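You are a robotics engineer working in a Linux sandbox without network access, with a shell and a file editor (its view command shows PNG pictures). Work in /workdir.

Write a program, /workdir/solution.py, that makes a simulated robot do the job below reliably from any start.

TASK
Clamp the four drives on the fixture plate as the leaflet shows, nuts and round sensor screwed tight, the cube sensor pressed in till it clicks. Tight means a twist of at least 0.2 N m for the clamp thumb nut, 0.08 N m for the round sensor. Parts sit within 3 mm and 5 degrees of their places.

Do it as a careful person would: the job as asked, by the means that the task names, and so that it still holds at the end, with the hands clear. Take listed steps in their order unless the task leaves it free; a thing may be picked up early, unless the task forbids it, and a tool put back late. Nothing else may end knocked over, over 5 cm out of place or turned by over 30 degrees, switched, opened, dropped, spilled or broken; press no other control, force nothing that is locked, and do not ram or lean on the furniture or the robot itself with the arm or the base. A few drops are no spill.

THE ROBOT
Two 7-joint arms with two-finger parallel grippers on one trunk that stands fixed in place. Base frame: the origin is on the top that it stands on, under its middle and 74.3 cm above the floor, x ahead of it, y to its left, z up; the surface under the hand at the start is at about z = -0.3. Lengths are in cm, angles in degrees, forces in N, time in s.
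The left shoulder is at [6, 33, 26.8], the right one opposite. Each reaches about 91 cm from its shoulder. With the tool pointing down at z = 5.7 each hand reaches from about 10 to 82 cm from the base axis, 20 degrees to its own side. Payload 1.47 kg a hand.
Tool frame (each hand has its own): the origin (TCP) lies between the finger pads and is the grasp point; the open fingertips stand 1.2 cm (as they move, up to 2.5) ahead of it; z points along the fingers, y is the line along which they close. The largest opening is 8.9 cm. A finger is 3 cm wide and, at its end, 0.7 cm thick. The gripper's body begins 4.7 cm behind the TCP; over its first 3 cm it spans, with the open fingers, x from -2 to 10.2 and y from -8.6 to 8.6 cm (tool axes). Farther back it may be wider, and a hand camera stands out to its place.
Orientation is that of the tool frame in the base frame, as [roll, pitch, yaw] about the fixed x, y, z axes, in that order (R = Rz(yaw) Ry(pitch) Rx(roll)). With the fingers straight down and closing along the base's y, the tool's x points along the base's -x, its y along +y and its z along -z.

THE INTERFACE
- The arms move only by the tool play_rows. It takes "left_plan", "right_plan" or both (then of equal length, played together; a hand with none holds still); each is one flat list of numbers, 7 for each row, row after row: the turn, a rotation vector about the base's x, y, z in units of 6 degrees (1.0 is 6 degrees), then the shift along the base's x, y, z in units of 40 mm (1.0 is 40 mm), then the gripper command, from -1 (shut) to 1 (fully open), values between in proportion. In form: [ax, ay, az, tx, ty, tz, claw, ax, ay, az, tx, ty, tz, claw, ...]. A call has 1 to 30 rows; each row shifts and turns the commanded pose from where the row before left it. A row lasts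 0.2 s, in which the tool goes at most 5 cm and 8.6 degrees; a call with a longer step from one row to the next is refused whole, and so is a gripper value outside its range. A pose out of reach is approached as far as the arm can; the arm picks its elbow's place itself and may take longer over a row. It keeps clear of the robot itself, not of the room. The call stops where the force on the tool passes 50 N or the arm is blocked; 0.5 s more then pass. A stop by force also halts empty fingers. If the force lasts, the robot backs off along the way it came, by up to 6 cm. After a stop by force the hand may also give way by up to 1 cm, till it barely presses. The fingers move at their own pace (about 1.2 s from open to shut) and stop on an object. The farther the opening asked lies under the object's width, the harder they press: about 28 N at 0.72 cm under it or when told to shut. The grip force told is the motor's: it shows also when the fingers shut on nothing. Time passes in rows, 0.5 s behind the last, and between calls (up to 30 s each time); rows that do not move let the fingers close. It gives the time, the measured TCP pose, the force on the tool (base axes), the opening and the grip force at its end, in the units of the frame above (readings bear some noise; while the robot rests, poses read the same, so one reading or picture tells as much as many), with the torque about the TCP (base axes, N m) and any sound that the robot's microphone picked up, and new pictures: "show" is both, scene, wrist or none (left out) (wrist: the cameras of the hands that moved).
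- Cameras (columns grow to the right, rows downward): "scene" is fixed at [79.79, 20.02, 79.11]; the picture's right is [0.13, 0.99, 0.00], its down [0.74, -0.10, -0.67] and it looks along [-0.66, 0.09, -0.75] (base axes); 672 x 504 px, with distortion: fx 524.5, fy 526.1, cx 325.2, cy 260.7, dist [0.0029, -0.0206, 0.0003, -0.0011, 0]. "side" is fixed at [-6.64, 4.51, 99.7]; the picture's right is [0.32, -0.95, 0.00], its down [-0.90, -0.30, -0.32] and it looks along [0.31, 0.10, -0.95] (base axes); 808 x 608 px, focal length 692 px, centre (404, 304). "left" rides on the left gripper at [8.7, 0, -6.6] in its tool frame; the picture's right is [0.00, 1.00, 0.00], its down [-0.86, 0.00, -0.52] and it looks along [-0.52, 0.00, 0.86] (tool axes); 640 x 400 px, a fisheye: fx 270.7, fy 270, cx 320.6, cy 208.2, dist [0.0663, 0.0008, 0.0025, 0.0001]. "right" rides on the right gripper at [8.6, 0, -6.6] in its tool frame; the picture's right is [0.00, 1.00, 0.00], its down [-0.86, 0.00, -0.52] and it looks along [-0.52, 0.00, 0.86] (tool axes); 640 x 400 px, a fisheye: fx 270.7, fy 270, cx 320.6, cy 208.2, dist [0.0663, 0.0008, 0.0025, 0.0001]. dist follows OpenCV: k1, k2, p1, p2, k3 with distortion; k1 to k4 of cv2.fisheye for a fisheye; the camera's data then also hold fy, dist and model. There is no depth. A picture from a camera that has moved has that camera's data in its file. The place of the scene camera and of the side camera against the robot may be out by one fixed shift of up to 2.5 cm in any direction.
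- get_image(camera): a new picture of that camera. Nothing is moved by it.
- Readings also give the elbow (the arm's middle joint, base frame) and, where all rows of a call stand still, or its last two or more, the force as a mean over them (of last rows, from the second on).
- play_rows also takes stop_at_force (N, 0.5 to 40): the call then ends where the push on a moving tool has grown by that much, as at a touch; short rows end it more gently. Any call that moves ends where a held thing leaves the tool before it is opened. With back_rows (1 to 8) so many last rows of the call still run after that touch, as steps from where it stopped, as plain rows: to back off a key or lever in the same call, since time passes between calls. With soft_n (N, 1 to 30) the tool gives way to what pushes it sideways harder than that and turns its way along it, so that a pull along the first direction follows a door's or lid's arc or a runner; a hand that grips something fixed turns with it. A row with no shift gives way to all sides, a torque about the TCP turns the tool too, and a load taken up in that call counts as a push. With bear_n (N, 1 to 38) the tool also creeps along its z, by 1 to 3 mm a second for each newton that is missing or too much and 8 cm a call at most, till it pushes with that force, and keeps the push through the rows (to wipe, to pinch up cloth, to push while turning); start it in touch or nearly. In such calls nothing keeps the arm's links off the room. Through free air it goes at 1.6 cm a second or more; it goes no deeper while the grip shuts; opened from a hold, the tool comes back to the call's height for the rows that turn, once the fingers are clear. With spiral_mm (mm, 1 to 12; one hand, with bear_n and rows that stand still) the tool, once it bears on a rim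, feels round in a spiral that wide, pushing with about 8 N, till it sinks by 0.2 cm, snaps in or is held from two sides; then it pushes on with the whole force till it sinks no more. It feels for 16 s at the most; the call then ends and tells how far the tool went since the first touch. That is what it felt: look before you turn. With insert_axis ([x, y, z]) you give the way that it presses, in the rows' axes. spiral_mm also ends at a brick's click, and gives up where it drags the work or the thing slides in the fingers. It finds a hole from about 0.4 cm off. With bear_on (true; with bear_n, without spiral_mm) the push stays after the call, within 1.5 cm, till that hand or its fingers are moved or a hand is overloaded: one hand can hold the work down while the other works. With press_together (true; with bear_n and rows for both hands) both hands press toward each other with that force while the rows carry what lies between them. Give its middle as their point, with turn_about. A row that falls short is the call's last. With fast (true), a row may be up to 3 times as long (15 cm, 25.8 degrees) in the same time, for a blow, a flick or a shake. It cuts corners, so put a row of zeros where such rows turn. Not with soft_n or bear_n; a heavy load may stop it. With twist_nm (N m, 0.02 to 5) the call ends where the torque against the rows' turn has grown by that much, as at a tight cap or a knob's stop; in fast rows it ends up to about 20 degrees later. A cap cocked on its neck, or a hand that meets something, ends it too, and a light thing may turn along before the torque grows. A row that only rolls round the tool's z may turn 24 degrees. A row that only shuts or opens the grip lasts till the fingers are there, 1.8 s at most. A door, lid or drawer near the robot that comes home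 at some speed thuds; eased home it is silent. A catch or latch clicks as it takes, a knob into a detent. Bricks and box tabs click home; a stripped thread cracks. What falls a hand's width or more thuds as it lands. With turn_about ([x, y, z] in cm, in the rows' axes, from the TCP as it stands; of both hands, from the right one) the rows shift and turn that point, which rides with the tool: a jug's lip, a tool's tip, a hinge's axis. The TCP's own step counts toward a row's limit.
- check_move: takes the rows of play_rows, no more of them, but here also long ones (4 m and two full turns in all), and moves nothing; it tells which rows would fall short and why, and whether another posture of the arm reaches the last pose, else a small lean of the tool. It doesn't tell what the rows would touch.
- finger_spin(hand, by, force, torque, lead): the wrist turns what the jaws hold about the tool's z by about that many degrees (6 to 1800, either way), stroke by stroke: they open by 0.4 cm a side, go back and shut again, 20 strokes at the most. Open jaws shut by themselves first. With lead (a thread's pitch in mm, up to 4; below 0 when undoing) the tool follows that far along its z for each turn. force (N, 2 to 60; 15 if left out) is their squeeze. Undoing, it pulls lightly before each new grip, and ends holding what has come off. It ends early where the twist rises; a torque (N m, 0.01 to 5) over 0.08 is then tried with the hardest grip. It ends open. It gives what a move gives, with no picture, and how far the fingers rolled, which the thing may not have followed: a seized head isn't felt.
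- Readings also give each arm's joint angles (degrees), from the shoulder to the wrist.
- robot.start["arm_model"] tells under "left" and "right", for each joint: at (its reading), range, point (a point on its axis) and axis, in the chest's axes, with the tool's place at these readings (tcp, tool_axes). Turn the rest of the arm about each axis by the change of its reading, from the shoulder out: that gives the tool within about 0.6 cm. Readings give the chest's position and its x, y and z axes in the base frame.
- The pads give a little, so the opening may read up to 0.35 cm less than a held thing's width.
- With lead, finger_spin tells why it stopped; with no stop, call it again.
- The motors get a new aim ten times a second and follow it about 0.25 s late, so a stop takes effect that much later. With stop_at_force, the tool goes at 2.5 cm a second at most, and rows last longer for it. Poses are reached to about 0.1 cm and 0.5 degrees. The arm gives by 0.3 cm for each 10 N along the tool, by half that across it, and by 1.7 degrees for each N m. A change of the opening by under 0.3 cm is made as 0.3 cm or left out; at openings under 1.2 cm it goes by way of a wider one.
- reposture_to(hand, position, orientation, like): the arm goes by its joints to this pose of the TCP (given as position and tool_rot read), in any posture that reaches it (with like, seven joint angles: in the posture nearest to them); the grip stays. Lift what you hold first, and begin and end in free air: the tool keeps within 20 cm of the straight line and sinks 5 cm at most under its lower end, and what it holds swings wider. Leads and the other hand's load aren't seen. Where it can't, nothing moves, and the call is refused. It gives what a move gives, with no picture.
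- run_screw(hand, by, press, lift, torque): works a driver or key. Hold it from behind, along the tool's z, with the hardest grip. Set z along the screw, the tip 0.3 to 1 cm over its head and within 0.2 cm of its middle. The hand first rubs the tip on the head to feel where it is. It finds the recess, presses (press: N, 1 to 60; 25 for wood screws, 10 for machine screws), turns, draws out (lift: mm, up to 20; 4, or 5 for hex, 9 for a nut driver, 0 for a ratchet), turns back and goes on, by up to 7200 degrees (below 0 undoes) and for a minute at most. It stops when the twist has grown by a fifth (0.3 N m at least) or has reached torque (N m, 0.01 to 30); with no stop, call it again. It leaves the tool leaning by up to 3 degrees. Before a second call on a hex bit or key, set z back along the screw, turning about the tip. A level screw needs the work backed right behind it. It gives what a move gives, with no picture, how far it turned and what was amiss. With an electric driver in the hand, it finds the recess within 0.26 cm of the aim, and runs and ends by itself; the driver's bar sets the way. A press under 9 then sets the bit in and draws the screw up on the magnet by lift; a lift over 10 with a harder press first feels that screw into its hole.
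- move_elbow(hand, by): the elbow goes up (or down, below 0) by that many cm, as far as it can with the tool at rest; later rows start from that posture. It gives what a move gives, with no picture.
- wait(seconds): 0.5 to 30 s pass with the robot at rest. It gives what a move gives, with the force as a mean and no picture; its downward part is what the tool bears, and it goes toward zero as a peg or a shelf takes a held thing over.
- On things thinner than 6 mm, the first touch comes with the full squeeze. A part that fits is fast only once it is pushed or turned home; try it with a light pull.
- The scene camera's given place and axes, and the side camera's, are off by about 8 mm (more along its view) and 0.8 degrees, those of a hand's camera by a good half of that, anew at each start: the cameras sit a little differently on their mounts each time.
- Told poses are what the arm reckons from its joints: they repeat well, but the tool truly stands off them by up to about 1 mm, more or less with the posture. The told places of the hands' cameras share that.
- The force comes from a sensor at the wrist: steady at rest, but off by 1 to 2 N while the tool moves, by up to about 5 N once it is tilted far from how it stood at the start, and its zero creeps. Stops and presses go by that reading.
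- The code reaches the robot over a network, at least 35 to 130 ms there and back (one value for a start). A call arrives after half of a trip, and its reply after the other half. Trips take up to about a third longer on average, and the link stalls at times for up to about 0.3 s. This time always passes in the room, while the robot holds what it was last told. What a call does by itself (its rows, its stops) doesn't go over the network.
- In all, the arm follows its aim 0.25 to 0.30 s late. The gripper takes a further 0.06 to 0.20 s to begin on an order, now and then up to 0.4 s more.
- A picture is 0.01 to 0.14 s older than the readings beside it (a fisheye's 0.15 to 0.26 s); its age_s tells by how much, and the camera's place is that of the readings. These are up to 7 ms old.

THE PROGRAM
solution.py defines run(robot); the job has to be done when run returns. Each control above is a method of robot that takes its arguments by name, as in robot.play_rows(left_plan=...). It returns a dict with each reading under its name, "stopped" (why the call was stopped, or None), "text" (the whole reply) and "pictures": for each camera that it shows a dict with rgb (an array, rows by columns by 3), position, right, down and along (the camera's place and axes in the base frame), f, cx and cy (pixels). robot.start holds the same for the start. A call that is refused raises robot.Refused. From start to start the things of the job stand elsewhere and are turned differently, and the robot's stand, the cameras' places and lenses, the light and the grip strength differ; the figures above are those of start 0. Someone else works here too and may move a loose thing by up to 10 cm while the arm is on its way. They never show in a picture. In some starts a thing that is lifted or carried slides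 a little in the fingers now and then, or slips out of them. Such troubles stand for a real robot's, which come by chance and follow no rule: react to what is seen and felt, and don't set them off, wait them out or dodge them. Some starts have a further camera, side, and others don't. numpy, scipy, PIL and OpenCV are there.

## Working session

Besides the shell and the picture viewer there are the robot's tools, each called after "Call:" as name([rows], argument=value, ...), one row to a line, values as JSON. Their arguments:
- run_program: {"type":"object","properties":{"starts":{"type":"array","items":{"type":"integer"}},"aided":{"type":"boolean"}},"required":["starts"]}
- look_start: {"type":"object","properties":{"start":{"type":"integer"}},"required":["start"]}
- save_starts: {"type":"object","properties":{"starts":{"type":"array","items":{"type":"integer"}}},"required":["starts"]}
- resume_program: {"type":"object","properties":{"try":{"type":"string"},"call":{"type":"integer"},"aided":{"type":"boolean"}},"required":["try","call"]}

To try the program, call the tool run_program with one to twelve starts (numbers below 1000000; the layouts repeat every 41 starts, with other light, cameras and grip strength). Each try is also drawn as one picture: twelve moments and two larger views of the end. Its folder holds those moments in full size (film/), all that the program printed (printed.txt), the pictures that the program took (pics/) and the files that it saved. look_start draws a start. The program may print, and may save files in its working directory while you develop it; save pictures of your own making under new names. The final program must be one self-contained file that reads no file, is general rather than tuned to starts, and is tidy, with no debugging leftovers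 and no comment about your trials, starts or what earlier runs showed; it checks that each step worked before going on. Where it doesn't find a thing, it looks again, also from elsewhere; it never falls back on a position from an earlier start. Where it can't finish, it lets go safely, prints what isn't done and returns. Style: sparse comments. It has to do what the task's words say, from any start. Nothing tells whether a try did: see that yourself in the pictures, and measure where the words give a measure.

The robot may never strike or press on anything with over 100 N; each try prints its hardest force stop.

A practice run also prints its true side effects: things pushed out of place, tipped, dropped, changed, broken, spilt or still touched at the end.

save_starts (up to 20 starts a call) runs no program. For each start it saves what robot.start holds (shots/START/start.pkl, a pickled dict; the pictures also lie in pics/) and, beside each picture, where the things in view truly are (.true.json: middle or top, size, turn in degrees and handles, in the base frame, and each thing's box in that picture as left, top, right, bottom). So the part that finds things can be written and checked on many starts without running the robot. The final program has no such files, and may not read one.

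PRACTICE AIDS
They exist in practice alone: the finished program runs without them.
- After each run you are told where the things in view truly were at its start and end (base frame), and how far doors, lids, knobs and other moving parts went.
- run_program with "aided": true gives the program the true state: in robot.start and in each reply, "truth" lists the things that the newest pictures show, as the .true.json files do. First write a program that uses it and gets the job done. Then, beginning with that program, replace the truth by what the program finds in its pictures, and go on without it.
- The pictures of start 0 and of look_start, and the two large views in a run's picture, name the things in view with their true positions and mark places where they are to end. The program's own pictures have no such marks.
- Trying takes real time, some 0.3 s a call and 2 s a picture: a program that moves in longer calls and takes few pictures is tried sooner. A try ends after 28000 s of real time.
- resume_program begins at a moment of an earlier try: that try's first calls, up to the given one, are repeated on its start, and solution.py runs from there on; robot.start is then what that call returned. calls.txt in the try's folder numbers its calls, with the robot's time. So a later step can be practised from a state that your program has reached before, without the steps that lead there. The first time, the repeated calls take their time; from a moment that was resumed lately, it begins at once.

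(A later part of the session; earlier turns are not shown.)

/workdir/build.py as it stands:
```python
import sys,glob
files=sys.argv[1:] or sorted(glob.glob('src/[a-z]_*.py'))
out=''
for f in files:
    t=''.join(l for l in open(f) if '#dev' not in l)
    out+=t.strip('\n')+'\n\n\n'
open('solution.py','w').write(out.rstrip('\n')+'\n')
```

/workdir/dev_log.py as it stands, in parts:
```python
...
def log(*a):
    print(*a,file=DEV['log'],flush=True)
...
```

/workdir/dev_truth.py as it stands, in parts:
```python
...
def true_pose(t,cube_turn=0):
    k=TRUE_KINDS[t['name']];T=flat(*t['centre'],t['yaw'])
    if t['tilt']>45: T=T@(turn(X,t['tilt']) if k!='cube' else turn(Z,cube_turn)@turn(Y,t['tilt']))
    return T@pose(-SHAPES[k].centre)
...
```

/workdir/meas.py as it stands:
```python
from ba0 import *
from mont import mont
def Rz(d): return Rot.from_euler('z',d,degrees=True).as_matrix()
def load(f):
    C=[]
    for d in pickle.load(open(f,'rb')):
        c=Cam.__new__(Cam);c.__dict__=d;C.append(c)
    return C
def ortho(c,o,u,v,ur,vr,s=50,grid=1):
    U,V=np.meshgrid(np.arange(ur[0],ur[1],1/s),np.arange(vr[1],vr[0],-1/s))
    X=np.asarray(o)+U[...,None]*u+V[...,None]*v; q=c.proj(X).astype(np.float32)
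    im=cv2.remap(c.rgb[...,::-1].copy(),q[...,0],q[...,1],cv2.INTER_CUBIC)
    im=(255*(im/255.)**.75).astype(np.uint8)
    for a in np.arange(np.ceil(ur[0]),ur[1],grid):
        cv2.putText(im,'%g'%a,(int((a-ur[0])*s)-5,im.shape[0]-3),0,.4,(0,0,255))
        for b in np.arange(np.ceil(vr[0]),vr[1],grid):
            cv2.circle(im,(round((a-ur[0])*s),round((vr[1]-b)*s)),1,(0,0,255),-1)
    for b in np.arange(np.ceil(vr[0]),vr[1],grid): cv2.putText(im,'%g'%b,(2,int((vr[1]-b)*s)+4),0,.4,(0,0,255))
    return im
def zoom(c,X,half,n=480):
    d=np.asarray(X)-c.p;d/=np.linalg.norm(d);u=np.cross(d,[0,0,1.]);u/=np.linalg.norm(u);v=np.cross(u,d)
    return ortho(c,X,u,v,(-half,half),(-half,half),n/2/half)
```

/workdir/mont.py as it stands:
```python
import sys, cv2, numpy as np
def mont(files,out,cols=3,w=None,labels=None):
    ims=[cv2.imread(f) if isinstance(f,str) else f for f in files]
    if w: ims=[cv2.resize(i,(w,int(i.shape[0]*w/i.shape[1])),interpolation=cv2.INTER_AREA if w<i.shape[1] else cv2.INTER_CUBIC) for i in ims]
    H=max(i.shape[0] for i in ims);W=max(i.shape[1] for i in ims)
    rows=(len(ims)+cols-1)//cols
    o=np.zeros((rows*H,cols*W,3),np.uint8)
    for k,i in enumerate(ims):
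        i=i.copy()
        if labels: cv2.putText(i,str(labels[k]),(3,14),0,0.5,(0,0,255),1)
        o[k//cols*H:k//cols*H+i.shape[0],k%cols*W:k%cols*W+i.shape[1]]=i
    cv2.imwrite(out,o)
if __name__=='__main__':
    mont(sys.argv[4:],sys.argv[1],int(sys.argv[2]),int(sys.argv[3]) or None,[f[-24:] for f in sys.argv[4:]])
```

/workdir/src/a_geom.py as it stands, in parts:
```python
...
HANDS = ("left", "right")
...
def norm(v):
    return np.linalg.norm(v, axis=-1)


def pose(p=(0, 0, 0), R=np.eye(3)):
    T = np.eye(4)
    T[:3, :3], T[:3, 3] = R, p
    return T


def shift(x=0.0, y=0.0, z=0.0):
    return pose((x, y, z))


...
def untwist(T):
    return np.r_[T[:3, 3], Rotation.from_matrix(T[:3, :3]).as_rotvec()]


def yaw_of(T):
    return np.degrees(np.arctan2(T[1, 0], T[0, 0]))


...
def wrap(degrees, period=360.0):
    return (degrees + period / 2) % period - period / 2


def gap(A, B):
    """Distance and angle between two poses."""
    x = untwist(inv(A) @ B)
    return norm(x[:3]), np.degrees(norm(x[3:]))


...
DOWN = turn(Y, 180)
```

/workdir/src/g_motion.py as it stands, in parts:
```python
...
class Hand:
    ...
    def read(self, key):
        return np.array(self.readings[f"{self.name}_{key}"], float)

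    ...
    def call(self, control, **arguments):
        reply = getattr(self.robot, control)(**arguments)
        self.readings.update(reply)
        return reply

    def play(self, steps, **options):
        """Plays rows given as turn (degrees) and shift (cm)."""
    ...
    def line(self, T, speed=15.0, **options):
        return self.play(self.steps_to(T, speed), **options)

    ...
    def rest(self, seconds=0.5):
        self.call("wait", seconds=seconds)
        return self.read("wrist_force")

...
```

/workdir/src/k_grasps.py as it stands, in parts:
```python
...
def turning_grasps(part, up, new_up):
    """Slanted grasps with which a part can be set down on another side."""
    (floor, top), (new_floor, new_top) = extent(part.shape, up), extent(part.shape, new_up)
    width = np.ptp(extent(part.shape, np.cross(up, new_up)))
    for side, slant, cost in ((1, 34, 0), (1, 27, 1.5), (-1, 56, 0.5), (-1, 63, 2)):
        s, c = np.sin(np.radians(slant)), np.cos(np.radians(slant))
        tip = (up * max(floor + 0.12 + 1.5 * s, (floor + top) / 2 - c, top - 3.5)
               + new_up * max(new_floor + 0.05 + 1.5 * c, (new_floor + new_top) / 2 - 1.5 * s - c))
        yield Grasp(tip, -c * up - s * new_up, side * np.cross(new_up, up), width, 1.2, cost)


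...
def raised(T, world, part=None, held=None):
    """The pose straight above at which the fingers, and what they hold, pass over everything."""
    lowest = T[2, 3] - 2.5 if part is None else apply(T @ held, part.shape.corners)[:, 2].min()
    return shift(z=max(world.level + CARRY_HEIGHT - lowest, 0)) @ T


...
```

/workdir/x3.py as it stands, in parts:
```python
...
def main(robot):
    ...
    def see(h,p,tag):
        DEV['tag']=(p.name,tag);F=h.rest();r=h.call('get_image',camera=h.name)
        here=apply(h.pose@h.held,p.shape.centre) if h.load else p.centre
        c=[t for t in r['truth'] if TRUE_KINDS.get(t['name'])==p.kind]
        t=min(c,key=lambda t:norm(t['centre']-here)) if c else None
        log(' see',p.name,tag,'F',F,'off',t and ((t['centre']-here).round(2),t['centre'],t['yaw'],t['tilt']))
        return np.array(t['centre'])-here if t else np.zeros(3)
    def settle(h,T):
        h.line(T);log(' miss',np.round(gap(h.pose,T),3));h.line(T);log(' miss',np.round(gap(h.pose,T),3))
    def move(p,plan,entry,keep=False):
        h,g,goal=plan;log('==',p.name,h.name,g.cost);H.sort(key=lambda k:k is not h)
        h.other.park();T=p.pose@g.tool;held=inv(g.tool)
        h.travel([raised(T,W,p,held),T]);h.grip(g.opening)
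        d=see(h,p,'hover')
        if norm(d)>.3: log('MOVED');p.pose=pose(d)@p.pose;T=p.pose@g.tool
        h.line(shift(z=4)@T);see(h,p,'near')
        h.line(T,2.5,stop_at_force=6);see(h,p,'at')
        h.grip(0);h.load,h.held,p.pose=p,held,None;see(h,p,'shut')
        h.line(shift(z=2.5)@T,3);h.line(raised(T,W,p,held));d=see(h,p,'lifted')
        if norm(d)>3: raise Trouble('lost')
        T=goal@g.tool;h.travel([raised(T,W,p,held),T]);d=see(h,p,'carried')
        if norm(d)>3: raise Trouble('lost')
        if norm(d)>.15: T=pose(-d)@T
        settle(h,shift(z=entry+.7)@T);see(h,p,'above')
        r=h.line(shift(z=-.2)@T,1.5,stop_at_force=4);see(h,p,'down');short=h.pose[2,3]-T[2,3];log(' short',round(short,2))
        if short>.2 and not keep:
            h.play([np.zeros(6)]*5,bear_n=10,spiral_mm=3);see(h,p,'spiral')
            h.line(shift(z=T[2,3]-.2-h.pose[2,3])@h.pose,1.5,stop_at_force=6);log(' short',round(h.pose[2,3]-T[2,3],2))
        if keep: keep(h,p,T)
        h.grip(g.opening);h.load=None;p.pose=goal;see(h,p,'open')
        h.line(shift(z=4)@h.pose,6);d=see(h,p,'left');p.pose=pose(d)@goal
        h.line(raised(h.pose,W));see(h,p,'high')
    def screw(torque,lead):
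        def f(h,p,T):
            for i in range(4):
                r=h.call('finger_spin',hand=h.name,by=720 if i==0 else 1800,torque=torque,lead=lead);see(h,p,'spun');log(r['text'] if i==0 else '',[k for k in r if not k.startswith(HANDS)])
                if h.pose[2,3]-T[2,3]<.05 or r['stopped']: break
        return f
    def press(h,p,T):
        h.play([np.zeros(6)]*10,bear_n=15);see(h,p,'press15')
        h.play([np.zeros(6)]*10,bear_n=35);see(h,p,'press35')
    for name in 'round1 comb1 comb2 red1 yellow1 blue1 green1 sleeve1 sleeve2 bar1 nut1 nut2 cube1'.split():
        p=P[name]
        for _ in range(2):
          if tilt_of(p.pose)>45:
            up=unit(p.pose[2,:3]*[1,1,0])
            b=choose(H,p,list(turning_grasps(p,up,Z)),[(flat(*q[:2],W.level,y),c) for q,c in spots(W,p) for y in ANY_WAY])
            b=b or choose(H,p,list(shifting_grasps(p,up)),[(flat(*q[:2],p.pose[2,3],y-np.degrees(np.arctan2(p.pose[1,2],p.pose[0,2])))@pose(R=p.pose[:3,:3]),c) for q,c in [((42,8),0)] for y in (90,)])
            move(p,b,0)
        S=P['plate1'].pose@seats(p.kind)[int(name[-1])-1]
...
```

```bash
cd /workdir; cut -c1-420 runs/008_start1/log.txt | grep -v '^left_\|^right_\|^chest' | head -135
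```

```text
== round1 right 1.5
   #1 2.9 l repost  p[12.76,58.28,45.45] r[180.0,0.1,174.9] F[0.2,0.3,-0.1] T[-0.04,0.02,0.0] w8.87/0.1 q[-74,-35,-1,110,0,105,100] d1 
   #2 5.8 r repost  p[36.48,11.3,16.54] r[180.0,30.0,81.3] F[-0.3,-0.3,-0.2] T[0.03,-0.04,0.0] w8.87/0.0 q[67,42,-10,67,-5,99,-23] d2 
   #3 7.4 r play_r1  p[36.47,11.28,16.51] r[179.9,30.0,81.0] F[-0.4,-0.1,-0.2] T[0.01,-0.05,0.02] w3.04/0.0  
 see round1 hover F [-0.5 -0.1 -0.2] off (array([0., 0., 0.]), [36.3, 10.2, 0.4], 171.0, 93)
   #6 9.9 r play_r4  p[36.53,11.24,6.62] r[179.8,30.0,81.0] F[-0.1,-0.3,0.5] T[0.1,-0.04,-0.01] w3.04/0.0  
 see round1 near F [-0.2 -0.5 -0.1] off (array([0., 0., 0.]), [36.3, 10.2, 0.4], 171.0, 93)
   #9 13.4 r play_r9 {stop_at_force: 6} p[36.44,11.25,2.54] r[179.9,30.1,81.0] F[-0.6,-1.2,2.6] T[0.05,0.03,0.02] w3.07/0.1  
 see round1 at F [-0.6 -1.2  2.6] off (array([0., 0., 0.]), [36.3, 10.2, 0.4], 171.0, 93)
   #12 15.9 r play_r1  p[36.48,11.34,2.55] r[-180.0,30.1,81.1] F[-0.7,-0.6,3.1] T[-0.02,0.0,0.0] w1.64/28.3  
 see round1 shut F [-0.8 -0.6  3.1] off (array([-0.12, -0.1 ,  0.05]), [36.2, 10.2, 0.5], 164.0, 94)
   #15 18.8 r play_r5  p[36.46,11.21,4.89] r[179.9,30.0,81.0] F[-0.2,-0.3,-0.4] T[0.06,-0.02,-0.01] w1.61/27.7  
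   #16 20.2 r play_r4  p[36.41,11.14,16.59] r[-179.8,30.1,80.7] F[-0.1,-0.4,-1.0] T[0.01,0.0,-0.03] w1.61/27.7  
 see round1 lifted F [-0.4 -0.4 -0.4] off (array([-0.06, -0.13,  0.01]), [36.2, 10.0, 14.5], 164.0, 93)
   #19 24.8 r repost  p[42.01,21.3,16.08] r[179.9,-63.0,90.0] F[-0.2,-0.5,-0.6] T[0.07,-0.02,-0.03] w1.61/27.7 q[51,24,-2,112,107,38,-132] d1 
 see round1 carried F [-0.1 -0.5 -0.5] off (array([-0.14,  0.03, -0.12]), [41.9, 23.5, 15.0], -119.0, 1)
   #22 27.5 r play_r5  p[42.13,21.33,2.97] r[179.8,-63.1,90.1] F[-0.1,-0.4,0.0] T[-0.02,-0.01,-0.01] w1.61/27.8  
 miss [0.063 0.156]
   #23 28.3 r play_r1  p[42.13,21.33,2.83] r[179.8,-63.0,90.1] F[-0.2,-0.8,-0.2] T[0.03,-0.01,-0.04] w1.61/27.6  
 miss [0.082 0.12 ]
 see round1 above F [-0.2 -0.6 -0.3] off (array([-0.13,  0.02, -0.2 ]), [42.0, 23.5, 1.7], -119.0, 1)
   #26 30.6 r play_r3 {stop_at_force: 4} p[42.17,21.43,2.27] r[-179.7,-62.9,90.2] F[-0.5,-0.1,2.9] T[0.12,-0.05,-0.05] w1.61/28.4  
 see round1 down F [-0.5 -0.1  2.9] off (array([-0.05,  0.02, -0.13]), [42.1, 23.6, 1.2], -118.0, 1)
 short 0.06
   #29 33.4 r play_r1  p[42.07,21.39,2.11] r[-179.7,-63.0,90.3] F[-1.5,-0.1,2.4] T[0.07,-0.03,-0.02] w3.07/0.0  
 see round1 open F [-1.5  0.2  2.5] off (array([0.  , 0.1 , 0.05]), [42.0, 23.6, 1.2], -118.0, 0)
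   #32 35.9 r play_r4  p[42.11,21.31,6.01] r[-179.7,-62.9,90.1] F[0.0,-0.3,-0.1] T[0.03,0.0,-0.02] w3.13/0.0  
 see round1 left F [-0.1 -0.5  0.1] off (array([0.  , 0.1 , 0.05]), [42.0, 23.6, 1.2], -118.0, 0)
   #35 38.5 r play_r4  p[42.15,21.35,16.24] r[-179.7,-62.9,90.1] F[-0.2,-0.9,0.2] T[0.05,-0.02,-0.05] w3.13/0.0  
 see round1 high F [ 0.  -0.8  0.2] off (array([ 0.,  0., -0.]), [42.0, 23.6, 1.2], -118.0, 0)
== round1 right 0.0
   #38 43.8 r repost  p[42.01,23.54,17.03] r[-179.8,0.0,30.0] F[-0.5,-0.3,-0.3] T[0.05,-0.06,-0.02] w3.13/0.0 q[63,45,-10,62,8,74,24] d0 
   #39 45.1 r play_r1  p[42.03,23.59,17.07] r[-179.8,0.0,30.0] F[-0.5,-0.1,-0.1] T[0.02,-0.07,-0.02] w2.79/0.1  
 see round1 hover F [-0.4 -0.1 -0.1] off (array([ 0.,  0., -0.]), [42.0, 23.6, 1.2], -118.0, 0)
   #42 47.6 r play_r4  p[42.0,23.6,7.13] r[179.7,0.0,30.1] F[-0.2,-0.3,0.7] T[0.06,-0.03,0.0] w2.79/0.1  
 see round1 near F [-0.3 -0.5  0.2] off (array([ 0.,  0., -0.]), [42.0, 23.6, 1.2], -118.0, 0)
   #45 50.9 r play_r8 {stop_at_force: 6} p[41.96,23.61,3.09] r[-179.8,0.2,30.0] F[-0.1,-0.7,0.2] T[0.11,0.01,-0.02] w2.79/0.0  
 see round1 at F [-0.1 -0.4 -0.2] off (array([ 0.,  0., -0.]), [42.0, 23.6, 1.2], -118.0, 0)
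   #48 53.2 r play_r1  p[41.95,23.6,3.11] r[-179.8,0.1,30.1] F[0.0,-0.5,-0.2] T[0.07,-0.02,-0.01] w1.61/27.8  
 see round1 shut F [ 0.1 -0.5 -0.2] off (array([ 0.05,  0.1 , -0.03]), [42.0, 23.7, 1.2], -118.0, 0)
   #51 56.1 r play_r5  p[42.04,23.62,5.54] r[-179.9,0.2,30.0] F[-0.2,-0.5,-0.3] T[0.09,-0.03,0.0] w1.61/28.1  
   #52 57.6 r play_r4  p[41.97,23.57,17.01] r[179.7,-0.4,30.1] F[0.1,-0.3,0.1] T[0.07,0.03,-0.01] w1.61/28.1  
 see round1 lifted F [-0.1 -0.3 -0.2] off (array([ 0.1 ,  0.12, -0.05]), [42.1, 23.7, 15.1], -118.0, 1)
   #55 61.0 r repost  p[26.49,1.99,17.02] r[-179.9,-0.1,62.1] F[-0.1,-0.4,-0.3] T[0.07,-0.02,0.0] w1.61/27.9 q[68,-8,-9,136,-1,52,-1] d8 
 see round1 carried F [-0.2 -0.5 -0.2] off (array([-0.01,  0.19, -0.05]), [26.5, 2.2, 15.1], -86.0, 0)
   #58 63.5 r play_r4  p[26.47,1.83,6.26] r[-179.9,-0.1,62.0] F[-0.1,-0.6,-0.5] T[0.09,0.0,0.0] w1.61/28.0  
 miss [0.037 0.141]
   #59 64.3 r play_r1  p[26.53,1.88,6.29] r[179.6,0.1,62.0] F[0.0,-0.6,-0.3] T[0.11,0.01,0.0] w1.61/28.2  
 miss [0.055 0.412]
 see round1 above F [ 0.  -0.7 -0.2] off (array([-0.03,  0.14, -0.09]), [26.5, 2.0, 4.3], -86.0, 1)
   #62 66.7 r play_r5 {stop_at_force: 4} p[26.52,1.92,5.82] r[179.7,0.1,62.0] F[-0.4,-0.7,0.5] T[0.07,0.0,0.0] w1.61/27.8  stopped in row 4 (right hand): the force on the tool changed by as much as was asked; the commanded pose now lies on the row's line, as far along as the tool got
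 see round1 down F [-0.4 -0.5  0.1] off (array([-0.03,  0.09, -0.04]), [26.5, 2.0, 3.9], -86.0, 0)
 short 0.76
   #65 81.9 r finger {by: 720,torque: 0.12,lead: 0.8} p[26.52,2.09,5.79] r[-179.8,-0.6,-31.6] F[0.0,-0.3,0.1] T[0.05,0.0,0.0] w2.45/0.1  fingers rolled: 70.0 | strokes: 3 | stopped: the twist at the wrist rose to the torque asked for
 see round1 spun F [-0.2 -0.3  0. ] off (array([-0.14,  0.11, -0.11]), [26.4, 2.2, 3.8], -171.0, 0)
time_s: 81.9
fingers rolled: 70.0
strokes: 3
stopped: the twist at the wrist rose to the torque asked for ['stopped', 'text', 'time_s', 'chest position', 'chest axes', 'fingers rolled', 'strokes', 'truth', 'pictures']
   #68 84.4 r play_r1  p[26.52,2.09,5.79] r[-179.8,-0.6,-31.6] F[0.0,-0.3,0.1] T[0.05,0.0,0.0] w2.76/0.1  
 see round1 open F [-0.1 -0.2  0.1] off (array([-0.09,  0.17,  0.67]), [26.4, 2.2, 3.8], -171.0, 0)
   #71 86.9 r play_r4  p[26.55,2.05,9.77] r[-179.8,-0.6,-31.6] F[-0.1,-0.2,0.2] T[0.04,0.0,0.0] w2.76/0.0  
 see round1 left F [-0.1  0.   0.3] off (array([-0.09,  0.17,  0.67]), [26.4, 2.2, 3.8], -171.0, 0)
   #74 89.2 r play_r3  p[26.57,2.07,16.05] r[-179.8,-0.6,-31.6] F[-0.2,-0.3,0.0] T[0.05,-0.04,-0.01] w2.76/0.2  
 see round1 high F [-0.2 -0.3  0. ] off (array([0., 0., 0.]), [26.4, 2.2, 3.8], -171.0, 0)
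== comb1 right 2.0943951023931953
   #77 92.8 r repost  p[49.73,24.27,17.37] r[179.9,14.9,-79.8] F[0.2,-0.6,-0.1] T[0.09,0.04,0.0] w2.76/0.0 q[48,48,3,58,10,65,126] d1 
   #78 93.8 r play_r1  p[49.74,24.27,17.41] r[-180.0,14.9,-79.8] F[0.1,-0.4,0.0] T[0.08,0.02,-0.01] w3.16/0.1  
 see comb1 hover F [ 0.  -0.5  0.1] off (array([0., 0., 0.]), [49.6, 24.7, 1.1], -80.0, 0)
   #81 96.3 r play_r4  p[49.62,24.32,7.49] r[-180.0,15.0,-80.2] F[-0.3,-0.2,0.6] T[0.04,-0.04,-0.04] w3.16/0.0  
 see comb1 near F [-0.1 -0.4  0.2] off (array([0., 0., 0.]), [49.6, 24.7, 1.1], -80.0, 0)
   #84 99.6 r play_r8 {stop_at_force: 6} p[49.67,24.33,3.46] r[-180.0,14.9,-79.7] F[0.1,-0.1,0.5] T[0.01,0.03,-0.01] w3.16/0.1  
 see comb1 at F [ 0.1 -0.2  0.2] off (array([0., 0., 0.]), [49.6, 24.7, 1.1], -80.0, 0)
   #87 102.1 r play_r1  p[49.65,24.3,3.44] r[-180.0,14.9,-79.8] F[0.3,0.0,0.2] T[0.01,0.02,0.0] w2.01/28.2  
 see comb1 shut F [0.1 0.  0.3] off (array([-0.07, -0.04, -0.  ]), [49.5, 24.7, 1.1], -80.0, 0)
   #90 104.8 r play_r5  p[49.7,24.23,5.92] r[179.8,15.2,-80.2] F[-0.3,-0.1,-0.8] T[0.09,0.0,-0.03] w2.01/28.2  
   #91 106.4 r play_r4  p[49.71,24.19,17.43] r[-179.7,15.1,-79.7] F[-0.1,-0.3,-0.6] T[0.04,-0.02,0.0] w2.01/28.0  
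 see comb1 lifted F [-0.2 -0.3 -0.7] off (array([-0.03, -0.05,  0.03]), [49.6, 24.6, 15.1], -80.0, 0)
   #94 109.9 r repost  p[20.5,5.65,17.41] r[179.8,14.9,-28.2] F[0.4,0.0,-0.7] T[0.01,0.05,0.0] w2.01/28.4 q[50,-7,12,135,20,54,78] d2 
 see comb1 carried F [ 0.3  0.  -0.7] off (array([-0.06,  0.02,  0.02]), [20.1, 5.9, 15.1], -28.0, 0)
   #97 112.6 r play_r5  p[20.5,5.64,5.29] r[-179.8,15.2,-28.0] F[0.0,-0.6,-0.7] T[0.1,0.01,-0.02] w2.01/27.4  
 miss [0.048 0.283]
   #98 113.4 r play_r1  p[20.58,5.64,5.4] r[-179.9,15.0,-27.8] F[0.0,-0.5,-0.7] T[0.09,0.0,-0.03] w2.01/27.9  
 miss [0.099 0.199]
 see comb1 above F [-0.1 -0.6 -0.7] off (array([ 0.01, -0.05, -0.03]), [20.2, 5.8, 3.0], -28.0, 0)
   #101 115.6 r play_r5 {stop_at_force: 4} p[20.6,5.62,5.26] r[-179.9,15.0,-27.8] F[0.3,-0.1,-0.1] T[0.04,0.04,-0.01] w2.01/28.5  stopped in row 2 (right hand): the force on the tool changed by as much as was asked; the commanded pose now lies on the row's line, as far along as the tool got
 see comb1 down F [ 0.4 -0.2 -0.2] off (array([-0.01, -0.03, -0.03]), [20.2, 5.8, 2.9], -28.0, 0)
 short 1.05
   #104 133.9 r play_r5 {bear_n: 10,spiral_mm: 3} p[20.44,5.81,5.22] r[-179.4,15.0,-27.9] F[1.3,0.7,4.6] T[0.13,-0.01,-0.02] w2.01/28.2  the right tool went since the first touch: [-0.18, 0.08, -0.01]
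 see comb1 spiral F [1.3 0.7 4.6] off (array([-0.06, -0.04,  0.01]), [20.0, 6.0, 2.9], -28.0, 1)
   #107 136.1 r play_r5 {stop_at_force: 6} p[20.37,5.72,5.23] r[-179.4,14.9,-27.9] F[0.6,-0.1,0.5] T[0.0,0.02,0.0] w2.01/27.8  stopped in row 2 (right hand): the force on the tool changed by as much as was asked; the commanded pose now lies on the row's line, as far along as the tool got
 short 1.02
   #108 137.2 r play_r1  p[20.22,5.63,5.22] r[179.7,14.7,-28.1] F[-0.2,-0.5,0.1] T[0.04,0.07,-0.01] w3.25/0.5  
 see comb1 open F [-0.2 -0.6  0.2] off (array([-0.65, -0.16,  0.52]), [19.5, 5.7, 2.4], -28.0, 20)
   #111 139.8 r play_r4  p[20.22,5.64,9.23] r[179.8,14.7,-28.1] F[-0.1,-0.4,0.0] T[0.07,-0.01,-0.02] w3.19/0.1  
 see comb1 left F [-0.2 -0.3  0. ] off (array([-2.35, -3.36, -1.28]), [17.8, 2.5, 0.6], -43.0, 90)
   #114 142.1 r play_r3  p[20.25,5.63,16.14] r[179.9,14.7,-28.1] F[0.0,-0.3,-0.1] T[0.05,0.01,-0.02] w3.19/0.0  
 see comb1 high F [-0.1 -0.2 -0.2] off (array([0., 0., 0.]), [17.8, 2.5, 0.6], -43.0, 90)
== comb2 right 0.0
   #117 145.5 r repost  p[47.0,-5.69,17.11] r[179.8,0.0,-105.1] F[-0.1,-0.2,-0.1] T[0.03,-0.02,0.0] w3.19/0.0 q[39,8,-6,117,1,55,138] d1 
   #118 146.2 r play_r1  p[46.95,-5.64,17.11] r[179.9,0.0,-104.9] F[0.0,-0.3,0.1] T[0.05,0.0,0.0] w3.19/0.0  
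 see comb2 hover F [ 0.1 -0.3  0.1] off (array([0., 0., 0.]), [47.0, -5.6, 1.1], 75.0, 0)
   #121 148.8 r play_r4  p[47.06,-5.61,7.11] r[179.8,-0.1,-105.0] F[0.1,-0.2,0.2] T[0.04,0.01,-0.01] w3.19/0.1  
 see comb2 near F [-0.1 -0.3  0. ] off (array([-2.1,  6.3,  0. ]), [44.9, 0.7, 1.1], 76.0, 0)
   #124 152.2 r play_r9 {stop_at_force: 6} p[47.04,-5.54,4.29] r[179.8,0.0,-104.9] F[-0.3,-0.2,1.3] T[0.05,0.02,-0.01] w3.25/0.8  stopped in row 9 (right hand): the force on the tool changed by as much as was asked; the commanded pose now lies on the row's line, as far along as the tool got
 see comb2 at F [-0.2  0.1  0.8] off (array([-2.1,  6.4,  0. ]), [44.9, 0.8, 1.1], 76.0, 0)
   #127 154.7 r play_r1  p[47.02,-5.53,4.28] r[-179.8,-0.3,-105.0] F[0.0,-0.6,-0.5] T[0.1,-0.01,-0.02] w0.0/21.4  
 see comb2 shut F [ 0.  -0.5 -0.4] off (array([-2.23,  6.34, -1.16]), [44.8, 0.8, 1.1], 76.0, 0)
   #130 157.1 r play_r3  p[46.97,-5.61,5.7] r[179.9,0.0,-105.0] F[-0.2,-0.3,-0.2] T[0.05,0.0,-0.01] w0.0/21.3  
   #131 158.4 r play_r4  p[46.92,-5.62,17.09] r[-180.0,0.3,-105.0] F[0.0,-0.6,-0.1] T[0.1,0.0,-0.01] w0.0/22.4  
 see comb2 lifted F [ 0.1 -0.7  0.1] off (array([ -2.15,   6.39, -13.94]), [44.8, 0.8, 1.1], 76.0, 0)
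Traceback (most recent call last):
  File "solution.py", line 854, in run
    try: main(robot)
         ~~~~^^^^^^^
  File "solution.py", line 911, in main
    move(p,b,{'comb':.4,'sleeve':10,'bar':2.7,'nut':1.5,'cube':.4,'round':.5}.get(p.kind,2.2),{'nut':screw(.3,1.25),'round':screw(.12,.8),'cube':press}.get(p.kind))
    ~~~~^^^^^^^^^^^^^^^^^^^^^^^^^^^^^^^^^^^^^^^^^^^^^^^^^^^^^^^^^^^^^^^^^^^^^^^^^^^^^^^^^^^^^^^^^^^^^^^^^^^^^^^^^^^^^^^^^^^^^^^^^^^^^^^^^^^^^^^^^^^^^^^^^^^^^^^^^^^^
  File "solution.py", line 879, in move
    if norm(d)>3: raise Trouble('lost')
                  ^^^^^^^^^^^^^^^^^^^^^
<run_path>.Trouble: lost
```

View /workdir/runs/008_start1/film.png

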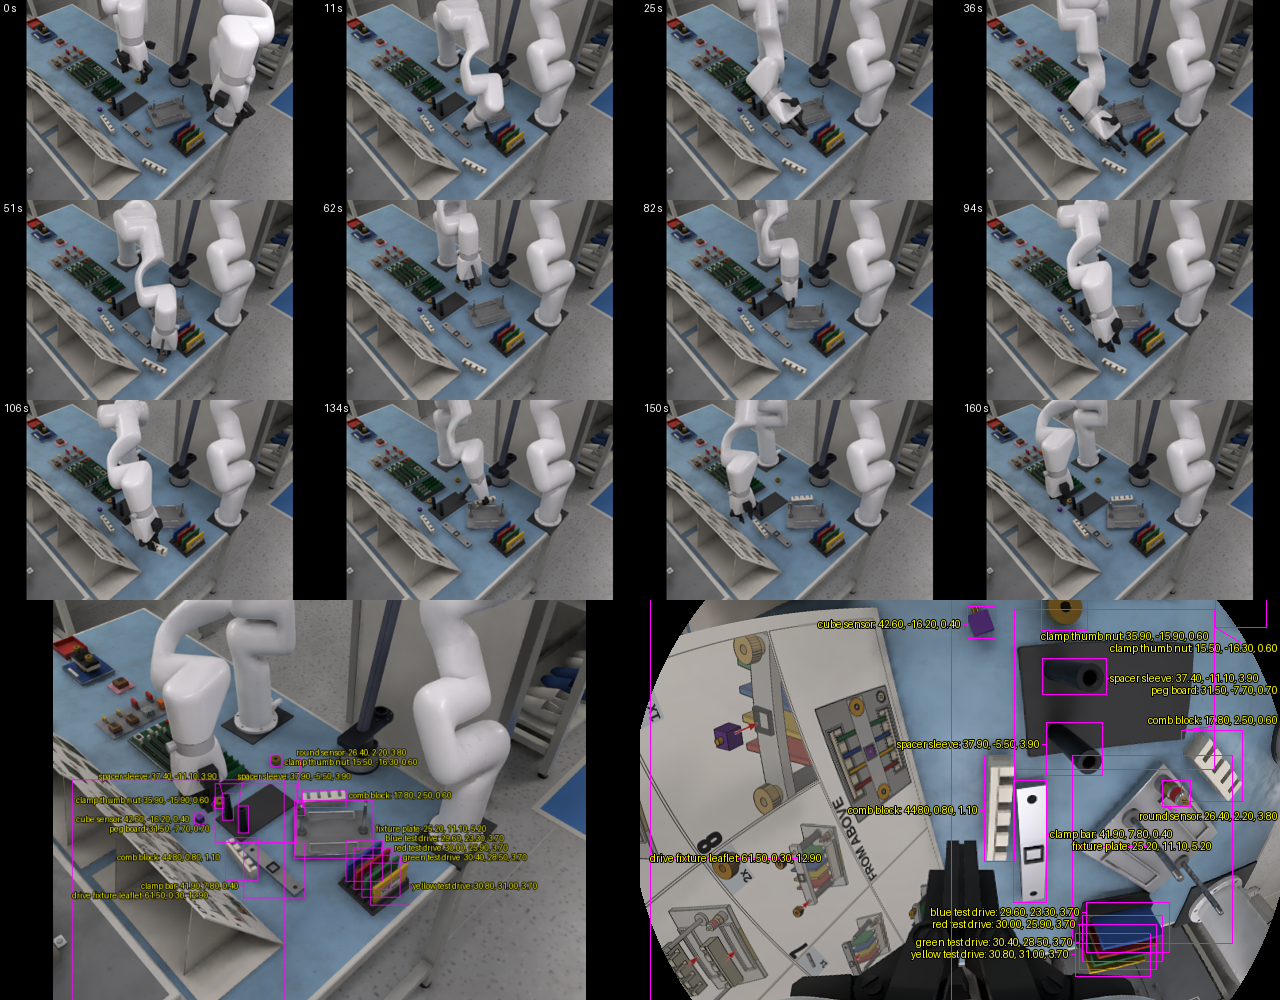

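```bash
cd /workdir && python3 - <<'EOF'
s=open('x3.py').read()
s=s.replace("""        h.line(T);log(' miss',np.round(gap(h.pose,T),3));h.line(T);log(' miss',np.round(gap(h.pose,T),3))""","        h.line(T)")
s=s.replace("""        h.line(shift(z=4)@T);see(h,p,'near')
""","""        h.line(shift(z=4)@T);d=see(h,p,'near')
        if norm(d)>.3:
            log('MOVED');h.line(raised(T,W,p,held));p.pose=pose(d)@p.pose;T=p.pose@g.tool;h.line(raised(T,W,p,held));h.line(shift(z=4)@T);see(h,p,'near')
""")
s=s.replace("""            for i in range(4):
                r=h.call('finger_spin',hand=h.name,by=720 if i==0 else 1800,torque=torque,lead=lead);see(h,p,'spun');log(r['text'] if i==0 else '',[k for k in r if not k.startswith(HANDS)])
                if h.pose[2,3]-T[2,3]<.05 or r['stopped']: break
""","""            if p.kind=='nut':
              for i in range(5):
                r=h.call('finger_spin',hand=h.name,by=360 if i==0 else 1800,torque=torque,lead=lead);see(h,p,'spun');see(h,P['plate1'],'spun')
                if r['stopped']: break
            else:
              for i in range(20):
                if i: h.asked=2.5;h.play([[0,0,wrap(yaw_of(T)+45-yaw_of(h.pose))/5,0,0,0]]*5)
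                r=h.call('finger_spin',hand=h.name,by=90 if i else 45,torque=torque,lead=lead);see(h,p,'spun')
                if r['stopped']: break
              see(h,P['plate1'],'spun')
""")
s=s.replace("if h.load else p.centre","if h.load is p else p.centre")
s=s.replace("        return np.array(t['centre'])-here if t","        if t and p.kind=='plate': p.pose=true_pose(t)\n        return np.array(t['centre'])-here if t")
s=s.replace("    for name in 'round1","""    h=H[1];h.rest();E=[]
    for i in range(14): h.play([np.zeros(6)]*2);E.append(untwist(h.pose@DOWN))
    for i in range(10): h.play([[0,0,0,0,0,1],[0,0,0,0,0,-1]]);E.append(untwist(h.pose@DOWN))
    log('NOISE',((np.array(E)-E[0])*[100,100,100,573,573,573]).round().astype(int).T.tolist())
    for name in 'round1""")
open('x3.py','w').write(s)
EOF
sed -i 's/floor + 0.12 + 1.5 \* s/floor + 0.25 + 1.5 * s/; s/new_floor + 0.05 + 1.5/new_floor + 0.2 + 1.5/' src/k_grasps.py
python3 build.py src/[abcfgk]_*.py dev_log.py dev_truth.py x3.py
```

```text
(no output)
```

Call:
run_program(starts=[1], aided=true)

```text
start 1: the program ran to its end; ended at 394 s after 267 calls; force stops 0; side effects: none; picture: runs/009_start1/film.png
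truly, at the start (base frame, cm): fixture plate middle [22.4, 10.1, 5.2], turned -28.0 degrees; comb block middle [49.6, 24.7, 1.1], turned -80.0 degrees; comb block middle [47.0, -5.6, 1.1], turned 75.0 degrees; red test drive middle [30.0, 25.9, 3.7], turned -99.0 degrees; yellow test drive middle [30.8, 31.0, 3.7], turned -99.0 degrees; blue test drive middle [29.6, 23.3, 3.7], turned -99.0 degrees; green test drive middle [30.4, 28.5, 3.7], turned -99.0 degrees; spacer sleeve middle [37.9, -5.5, 3.9], turned -95.0 degrees; spacer sleeve middle [37.4, -11.1, 3.9], turned -95.0 degrees; clamp bar middle [41.9, 7.8, 0.4], turned -95.0 degrees; clamp thumb nut middle [35.9, -15.9, 0.6], turned -107.0 degrees; clamp thumb nut middle [15.5, -16.3, 0.6], turned 89.0 degrees; round sensor middle [36.3, 10.2, 0.4], turned 171.0 degrees; cube sensor middle [42.6, -16.2, 0.4], turned -84.0 degrees; drive fixture leaflet middle [61.5, 0.3, 12.9], turned -95.0 degrees; peg board middle [31.5, -7.7, 0.7], turned -95.0 degrees
truly, at the end (base frame, cm): fixture plate middle [21.7, 10.0, 5.2], turned -28.0 degrees; comb block middle [19.3, 5.8, 2.4], turned -29.0 degrees; comb block middle [24.0, 14.4, 2.4], turned 152.0 degrees; red test drive middle [18.9, 11.7, 7.4], turned -28.0 degrees; yellow test drive middle [30.8, 31.1, 3.7], turned -99.0 degrees; blue test drive middle [29.6, 23.3, 3.7], turned -99.0 degrees; green test drive middle [30.4, 28.5, 3.7], turned -99.0 degrees; spacer sleeve middle [37.9, -5.5, 3.9], turned -95.0 degrees; spacer sleeve middle [37.4, -11.1, 3.9], turned -95.0 degrees; clamp bar middle [41.9, 7.8, 0.4], turned -95.0 degrees; clamp thumb nut middle [35.9, -15.9, 0.6], turned -107.0 degrees; clamp thumb nut middle [15.5, -16.3, 0.6], turned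 89.0 degrees; round sensor middle [25.7, 1.9, 3.6], turned -115.0 degrees; cube sensor middle [42.6, -16.2, 0.4], turned -84.0 degrees; drive holder middle [30.2, 27.2, 0.8], turned -99.0 degrees; peg board middle [31.5, -7.7, 0.7], turned -95.0 degrees
    try: main(robot)
         ~~~~^^^^^^^
  File "solution.py", line 925, in main
    move(p,b,{'comb':.4,'sleeve':10,'bar':2.7,'nut':1.5,'cube':.4,'round':.5}.get(p.kind,2.2),{'nut':screw(.3,1.25),'round':screw(.12,.8),'cube':press}.get(p.kind))
    ~~~~^^^^^^^^^^^^^^^^^^^^^^^^^^^^^^^^^^^^^^^^^^^^^^^^^^^^^^^^^^^^^^^^^^^^^^^^^^^^^^^^^^^^^^^^^^^^^^^^^^^^^^^^^^^^^^^^^^^^^^^^^^^^^^^^^^^^^^^^^^^^^^^^^^^^^^^^^^^^
  File "solution.py", line 871, in move
    h,g,goal=plan;log('==',p.name,h.name,g.cost);H.sort(key=lambda k:k is not h)
    ^^^^^^^^
TypeError: cannot unpack non-iterable NoneType object
```

```bash
cd /workdir; grep -h 'NOISE\|^==\|finger\|spun\|short\|MOVED\|spiral\|press\|bear\| left F\|sound\|carried\|Error\|Trouble' runs/009_start1/log.txt | sed 's/array//; s/  */ /g' | cut -c1-600
```

```text
NOISE [[0, 0, 0, 0, 0, 0, 0, 0, 0, 0, 0, 0, 0, 0, 0, 0, -1, -1, -4, -2, -5, -5, -4, -3], [0, 0, 0, 0, 0, 0, 0, 0, 0, 0, 0, 0, 0, 0, 1, 2, 2, 3, 2, 5, -1, -2, -2, -1], [0, 0, 0, 0, 0, 0, 0, 0, 0, 0, 0, 0, 0, 0, 2, -1, 3, 1, 11, 2, 6, 8, 5, 3], [0, 0, 0, 0, 0, 0, 0, 0, 0, 0, 0, 0, 0, 0, 0, 0, 0, 0, 1, 1, 1, 1, 1, 1], [0, 0, 0, 0, 0, 0, 0, 0, 0, 0, 0, 0, 0, 0, 0, 0, 0, 0, 0, 0, 0, 0, 0, 0], [0, 0, 0, 0, 0, 0, 0, 0, 0, 0, 0, 0, 0, 0, 0, 0, 0, 0, 0, 0, 0, 0, 0, 0]]
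== round1 right 1.5
 see round1 carried F [ 0. -0.4 -0.2] off (([-0.01, -0.07, -0.12]), [42.0, 23.4, 15.0], -113.0, 0)
 short 0.08
 see round1 left F [ 0.1 -0.8 0. ] off (([0. , 0. , 0.05]), [42.0, 23.5, 1.2], -112.0, 0)
== round1 right 0.0
 see round1 carried F [ 0. -0.2 -0.6] off (([ 0.01, -0.04, 0.04]), [26.5, 2.0, 15.2], -80.0, 0)
 short 0.91
 #88 96.3 r finger {by: 45,torque: 0.12,lead: 0.8} p[26.53,2.03,5.94] r[180.0,0.2,17.1] F[0.2,-0.1,0.0] T[0.02,0.04,-0.01] w2.45/0.1 fingers rolled: 45.0 | strokes: 1
 see round1 spun F [ 0.3 -0.1 -0.2] off (([-0.02, -0.03, -0.16]), [26.5, 2.0, 3.9], -120.0, 0)
 #92 106.9 r finger {by: 90,torque: 0.12,lead: 0.8} p[26.52,2.02,5.9] r[179.9,0.1,17.2] F[0.0,-0.2,0.0] T[0.04,0.0,-0.02] w2.45/0.1 fingers rolled: 90.0 | strokes: 2
 see round1 spun F [-0.1 -0.2 -0.1] off (([-0.02, -0.02, -0.22]), [26.5, 2.0, 3.8], 150.0, 0)
 #96 117.5 r finger {by: 90,torque: 0.12,lead: 0.8} p[26.5,2.03,5.88] r[180.0,0.1,16.7] F[0.1,-0.1,-0.1] T[0.02,0.01,-0.01] w2.45/0.1 fingers rolled: 90.0 | strokes: 2
 see round1 spun F [ 0.1 -0.3 0. ] off (([ 0. , -0.03, -0.2 ]), [26.5, 2.0, 3.8], 60.0, 0)
 #100 128.1 r finger {by: 90,torque: 0.12,lead: 0.8} p[26.5,2.01,5.83] r[-179.9,0.0,16.9] F[-0.1,0.0,-0.2] T[0.02,0.0,-0.01] w2.45/0.0 fingers rolled: 90.0 | strokes: 2
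 see round1 spun F [-0.1 -0.1 -0.1] off (([ 0. , -0.01, -0.15]), [26.5, 2.0, 3.8], -31.0, 0)
 #104 138.7 r finger {by: 90,torque: 0.12,lead: 0.8} p[26.51,2.01,5.79] r[-179.9,0.0,17.3] F[0.0,-0.7,-0.3] T[0.12,0.0,-0.01] w2.45/0.1 fingers rolled: 90.0 | strokes: 2
 see round1 spun F [ 0.1 -0.6 -0.3] off (([-0.01, -0.01, -0.11]), [26.5, 2.0, 3.8], -121.0, 0)
 #108 149.3 r finger {by: 90,torque: 0.12,lead: 0.8} p[26.49,2.01,5.86] r[180.0,-0.1,16.9] F[0.1,-0.5,-0.1] T[0.1,0.03,-0.01] w2.45/0.0 fingers rolled: 90.0 | strokes: 2
 see round1 spun F [ 0.1 -0.4 -0.1] off (([ 0.01, -0.01, -0.28]), [26.5, 2.0, 3.7], 149.0, 0)
 #112 159.6 r finger {by: 90,torque: 0.12,lead: 0.8} p[26.48,2.02,5.94] r[180.0,-0.1,16.8] F[-0.1,-0.6,-0.1] T[0.09,-0.01,0.0] w2.45/0.1 fingers rolled: 90.0 | strokes: 2
 see round1 spun F [ 0. -0.5 0. ] off (([ 0.01, -0.02, -0.36]), [26.5, 2.0, 3.7], 59.0, 0)
 #116 170.4 r finger {by: 90,torque: 0.12,lead: 0.8} p[26.52,2.03,5.83] r[-180.0,0.1,17.0] F[-0.3,-0.4,0.1] T[0.08,-0.04,-0.01] w2.45/0.0 fingers rolled: 90.0 | strokes: 2
 see round1 spun F [-0.3 -0.3 0.1] off (([-0.12, -0.03, -0.25]), [26.4, 2.0, 3.7], -31.0, 0)
 #120 181.3 r finger {by: 90,torque: 0.12,lead: 0.8} p[26.48,2.02,5.81] r[-180.0,0.1,17.1] F[0.2,-0.4,0.0] T[0.07,0.04,-0.01] w2.45/0.1 fingers rolled: 90.0 | strokes: 2
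 see round1 spun F [ 0.1 -0.5 0. ] off (([-0.08, -0.02, -0.23]), [26.4, 2.0, 3.7], -121.0, 0)
 #124 191.9 r finger {by: 90,torque: 0.12,lead: 0.8} p[26.5,2.03,5.78] r[179.9,0.1,16.9] F[0.0,-0.8,0.2] T[0.15,-0.01,-0.02] w2.45/0.1 fingers rolled: 90.0 | strokes: 2
 see round1 spun F [ 0. -0.8 0.1] off (([-0.11, -0.03, -0.3 ]), [26.4, 2.0, 3.6], 149.0, 0)
 #128 202.2 r finger {by: 90,torque: 0.12,lead: 0.8} p[26.47,2.02,5.83] r[-180.0,0.1,17.0] F[0.2,-0.8,0.0] T[0.13,0.04,-0.02] w2.45/0.1 fingers rolled: 90.0 | strokes: 2
 see round1 spun F [ 0.2 -0.7 0.1] off (([-0.07, -0.03, -0.35]), [26.4, 2.0, 3.6], 58.0, 0)
 #132 212.8 r finger {by: 90,torque: 0.12,lead: 0.8} p[26.46,2.0,5.76] r[-179.8,-0.1,17.2] F[-0.1,-0.3,0.3] T[0.06,-0.01,-0.02] w2.45/0.1 fingers rolled: 90.0 | strokes: 2
 see round1 spun F [-0.2 -0.4 0.4] off (([-0.06, -0.01, -0.28]), [26.4, 2.0, 3.6], -32.0, 0)
 #136 230.1 r finger {by: 90,torque: 0.12,lead: 0.8} p[26.47,2.02,5.71] r[-179.9,0.2,20.8] F[0.1,-0.6,0.1] T[0.1,0.03,-0.01] w2.45/0.1 fingers rolled: 62.0 | strokes: 3 | stopped: the twist at the wrist rose to the torque asked for
 see round1 spun F [ 0. -0.8 0. ] off (([-0.06, -0.02, -0.22]), [26.4, 2.0, 3.6], -115.0, 0)
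 see plate1 spun F [ 0. -0.7 0. ] off (([0., 0., 0.]), [22.4, 10.1, 5.2], -28.0, 0)
 see round1 left F [ 0.2 -0.7 0.1] off (([-0.09, -0.03, 0.47]), [26.4, 2.0, 3.6], -115.0, 0)
== comb1 right 2.0943951023931953
 see comb1 carried F [ 0.4 -0.5 -0.6] off (([-0.04, 0.07, 0.04]), [20.1, 5.9, 15.1], -28.0, 0)
 short 0.69
 #176 283.3 r play_r5 {bear_n: 10,spiral_mm: 3} p[19.7,5.74,4.65] r[-179.5,15.3,-28.6] F[5.5,3.0,5.3] T[0.09,-0.21,0.18] w2.01/28.4 the right tool went since the first touch: [-0.8, 0.09, -0.08]
 see comb1 spiral F [4.9 3.1 4.6] off (([0. , 0.02, 0.08]), [19.3, 6.0, 2.4], -29.0, 0)
 short 0.43
 see comb1 left F [ 0.2 -0.4 0.4] off (([-0.85, 0.14, 0.52]), [19.3, 6.0, 2.4], -29.0, 0)
== comb2 right 0.0
 see comb2 carried F [ 0.1 -0.3 -0.7] off (([-0.04, 0.03, 0.04]), [24.6, 14.3, 15.1], 152.0, 0)
 short 0.93
 #215 331.7 r play_r5 {bear_n: 10,spiral_mm: 3} p[24.03,14.15,4.51] r[-179.1,-0.7,-28.3] F[-0.1,-0.1,-0.2] T[0.09,-0.04,-0.01] w2.01/28.0 the right tool went since the first touch: [-0.65, -0.26, -0.3] | stopped in row 5 (right hand): it sank and bears again, or is held from two sides; the commanded pose is now the measured one
 see comb2 spiral F [-0.4 -0.5 0.2] off (([-0.08, 0.04, 0.12]), [24.0, 14.2, 2.6], 152.0, 2)
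 short 0.56
 see comb2 left F [-0.2 -0.3 -0.2] off (([-0.65, -0.14, 0.52]), [24.0, 14.2, 2.4], 152.0, 0)
== red1 right 2.0943951023931953
 see red1 carried F [ 0. -0.4 -1. ] off (([0.01, 0.09, 0.04]), [19.0, 12.0, 17.1], -28.0, 0)
 short 2.68
 #255 384.7 r play_r5 {bear_n: 10,spiral_mm: 3} p[19.13,12.09,11.27] r[179.9,14.7,61.7] F[0.0,1.7,6.3] T[-0.07,0.18,-0.07] w0.68/28.2 the right tool went since the first touch: [0.0, -0.28, -0.02]
 see red1 spiral F [0. 1.5 6.4] off (([0.06, 0.09, 0.04]), [19.0, 11.8, 7.4], -28.0, 0)
 short 2.67
 see red1 left F [ 0.3 -0.5 -0.4] off (([-0.06, -0.23, 2.72]), [18.9, 11.7, 7.4], -28.0, 0)
 move(p,b,{'comb':.4,'sleeve':10,'bar':2.7,'nut':1.5,'cube':.4,'round':.5}.get(p.kind,2.2),{'nut':screw(.3,1.25),'round':screw(.12,.8),'cube':press}.get(p.kind))
TypeError: cannot unpack non-iterable NoneType object
```

```bash
cd /workdir
python3 - <<'EOF'
from meas import *
C=load('cams1.pkl')
R=Rz(-28);o=np.array([22.4,10.1,-.42])
ims=[]
for i in (6,7,8,9,10,17):
    c=C[i];X=o+R@[7.4,-5.2,0];d=X-c.p;u=np.cross(d,[0,0,1.]);u/=np.linalg.norm(u)
    print(i,((c.p-o)@R).round(1))
    ims.append(zoom(c,o+R@[6.5,-3,1.5],5,520))
mont(ims,'v/a.png',3)
EOF
```

```text
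6 [-1.   0.3 24.6]
7 [ 0.3 17.2 17.9]
8 [-4.4 -4.7 21. ]
9 [ 0.4 12.8 22.6]
10 [ 2.8  0.4 21.9]
17 [11.4  6.8 15.3]
```

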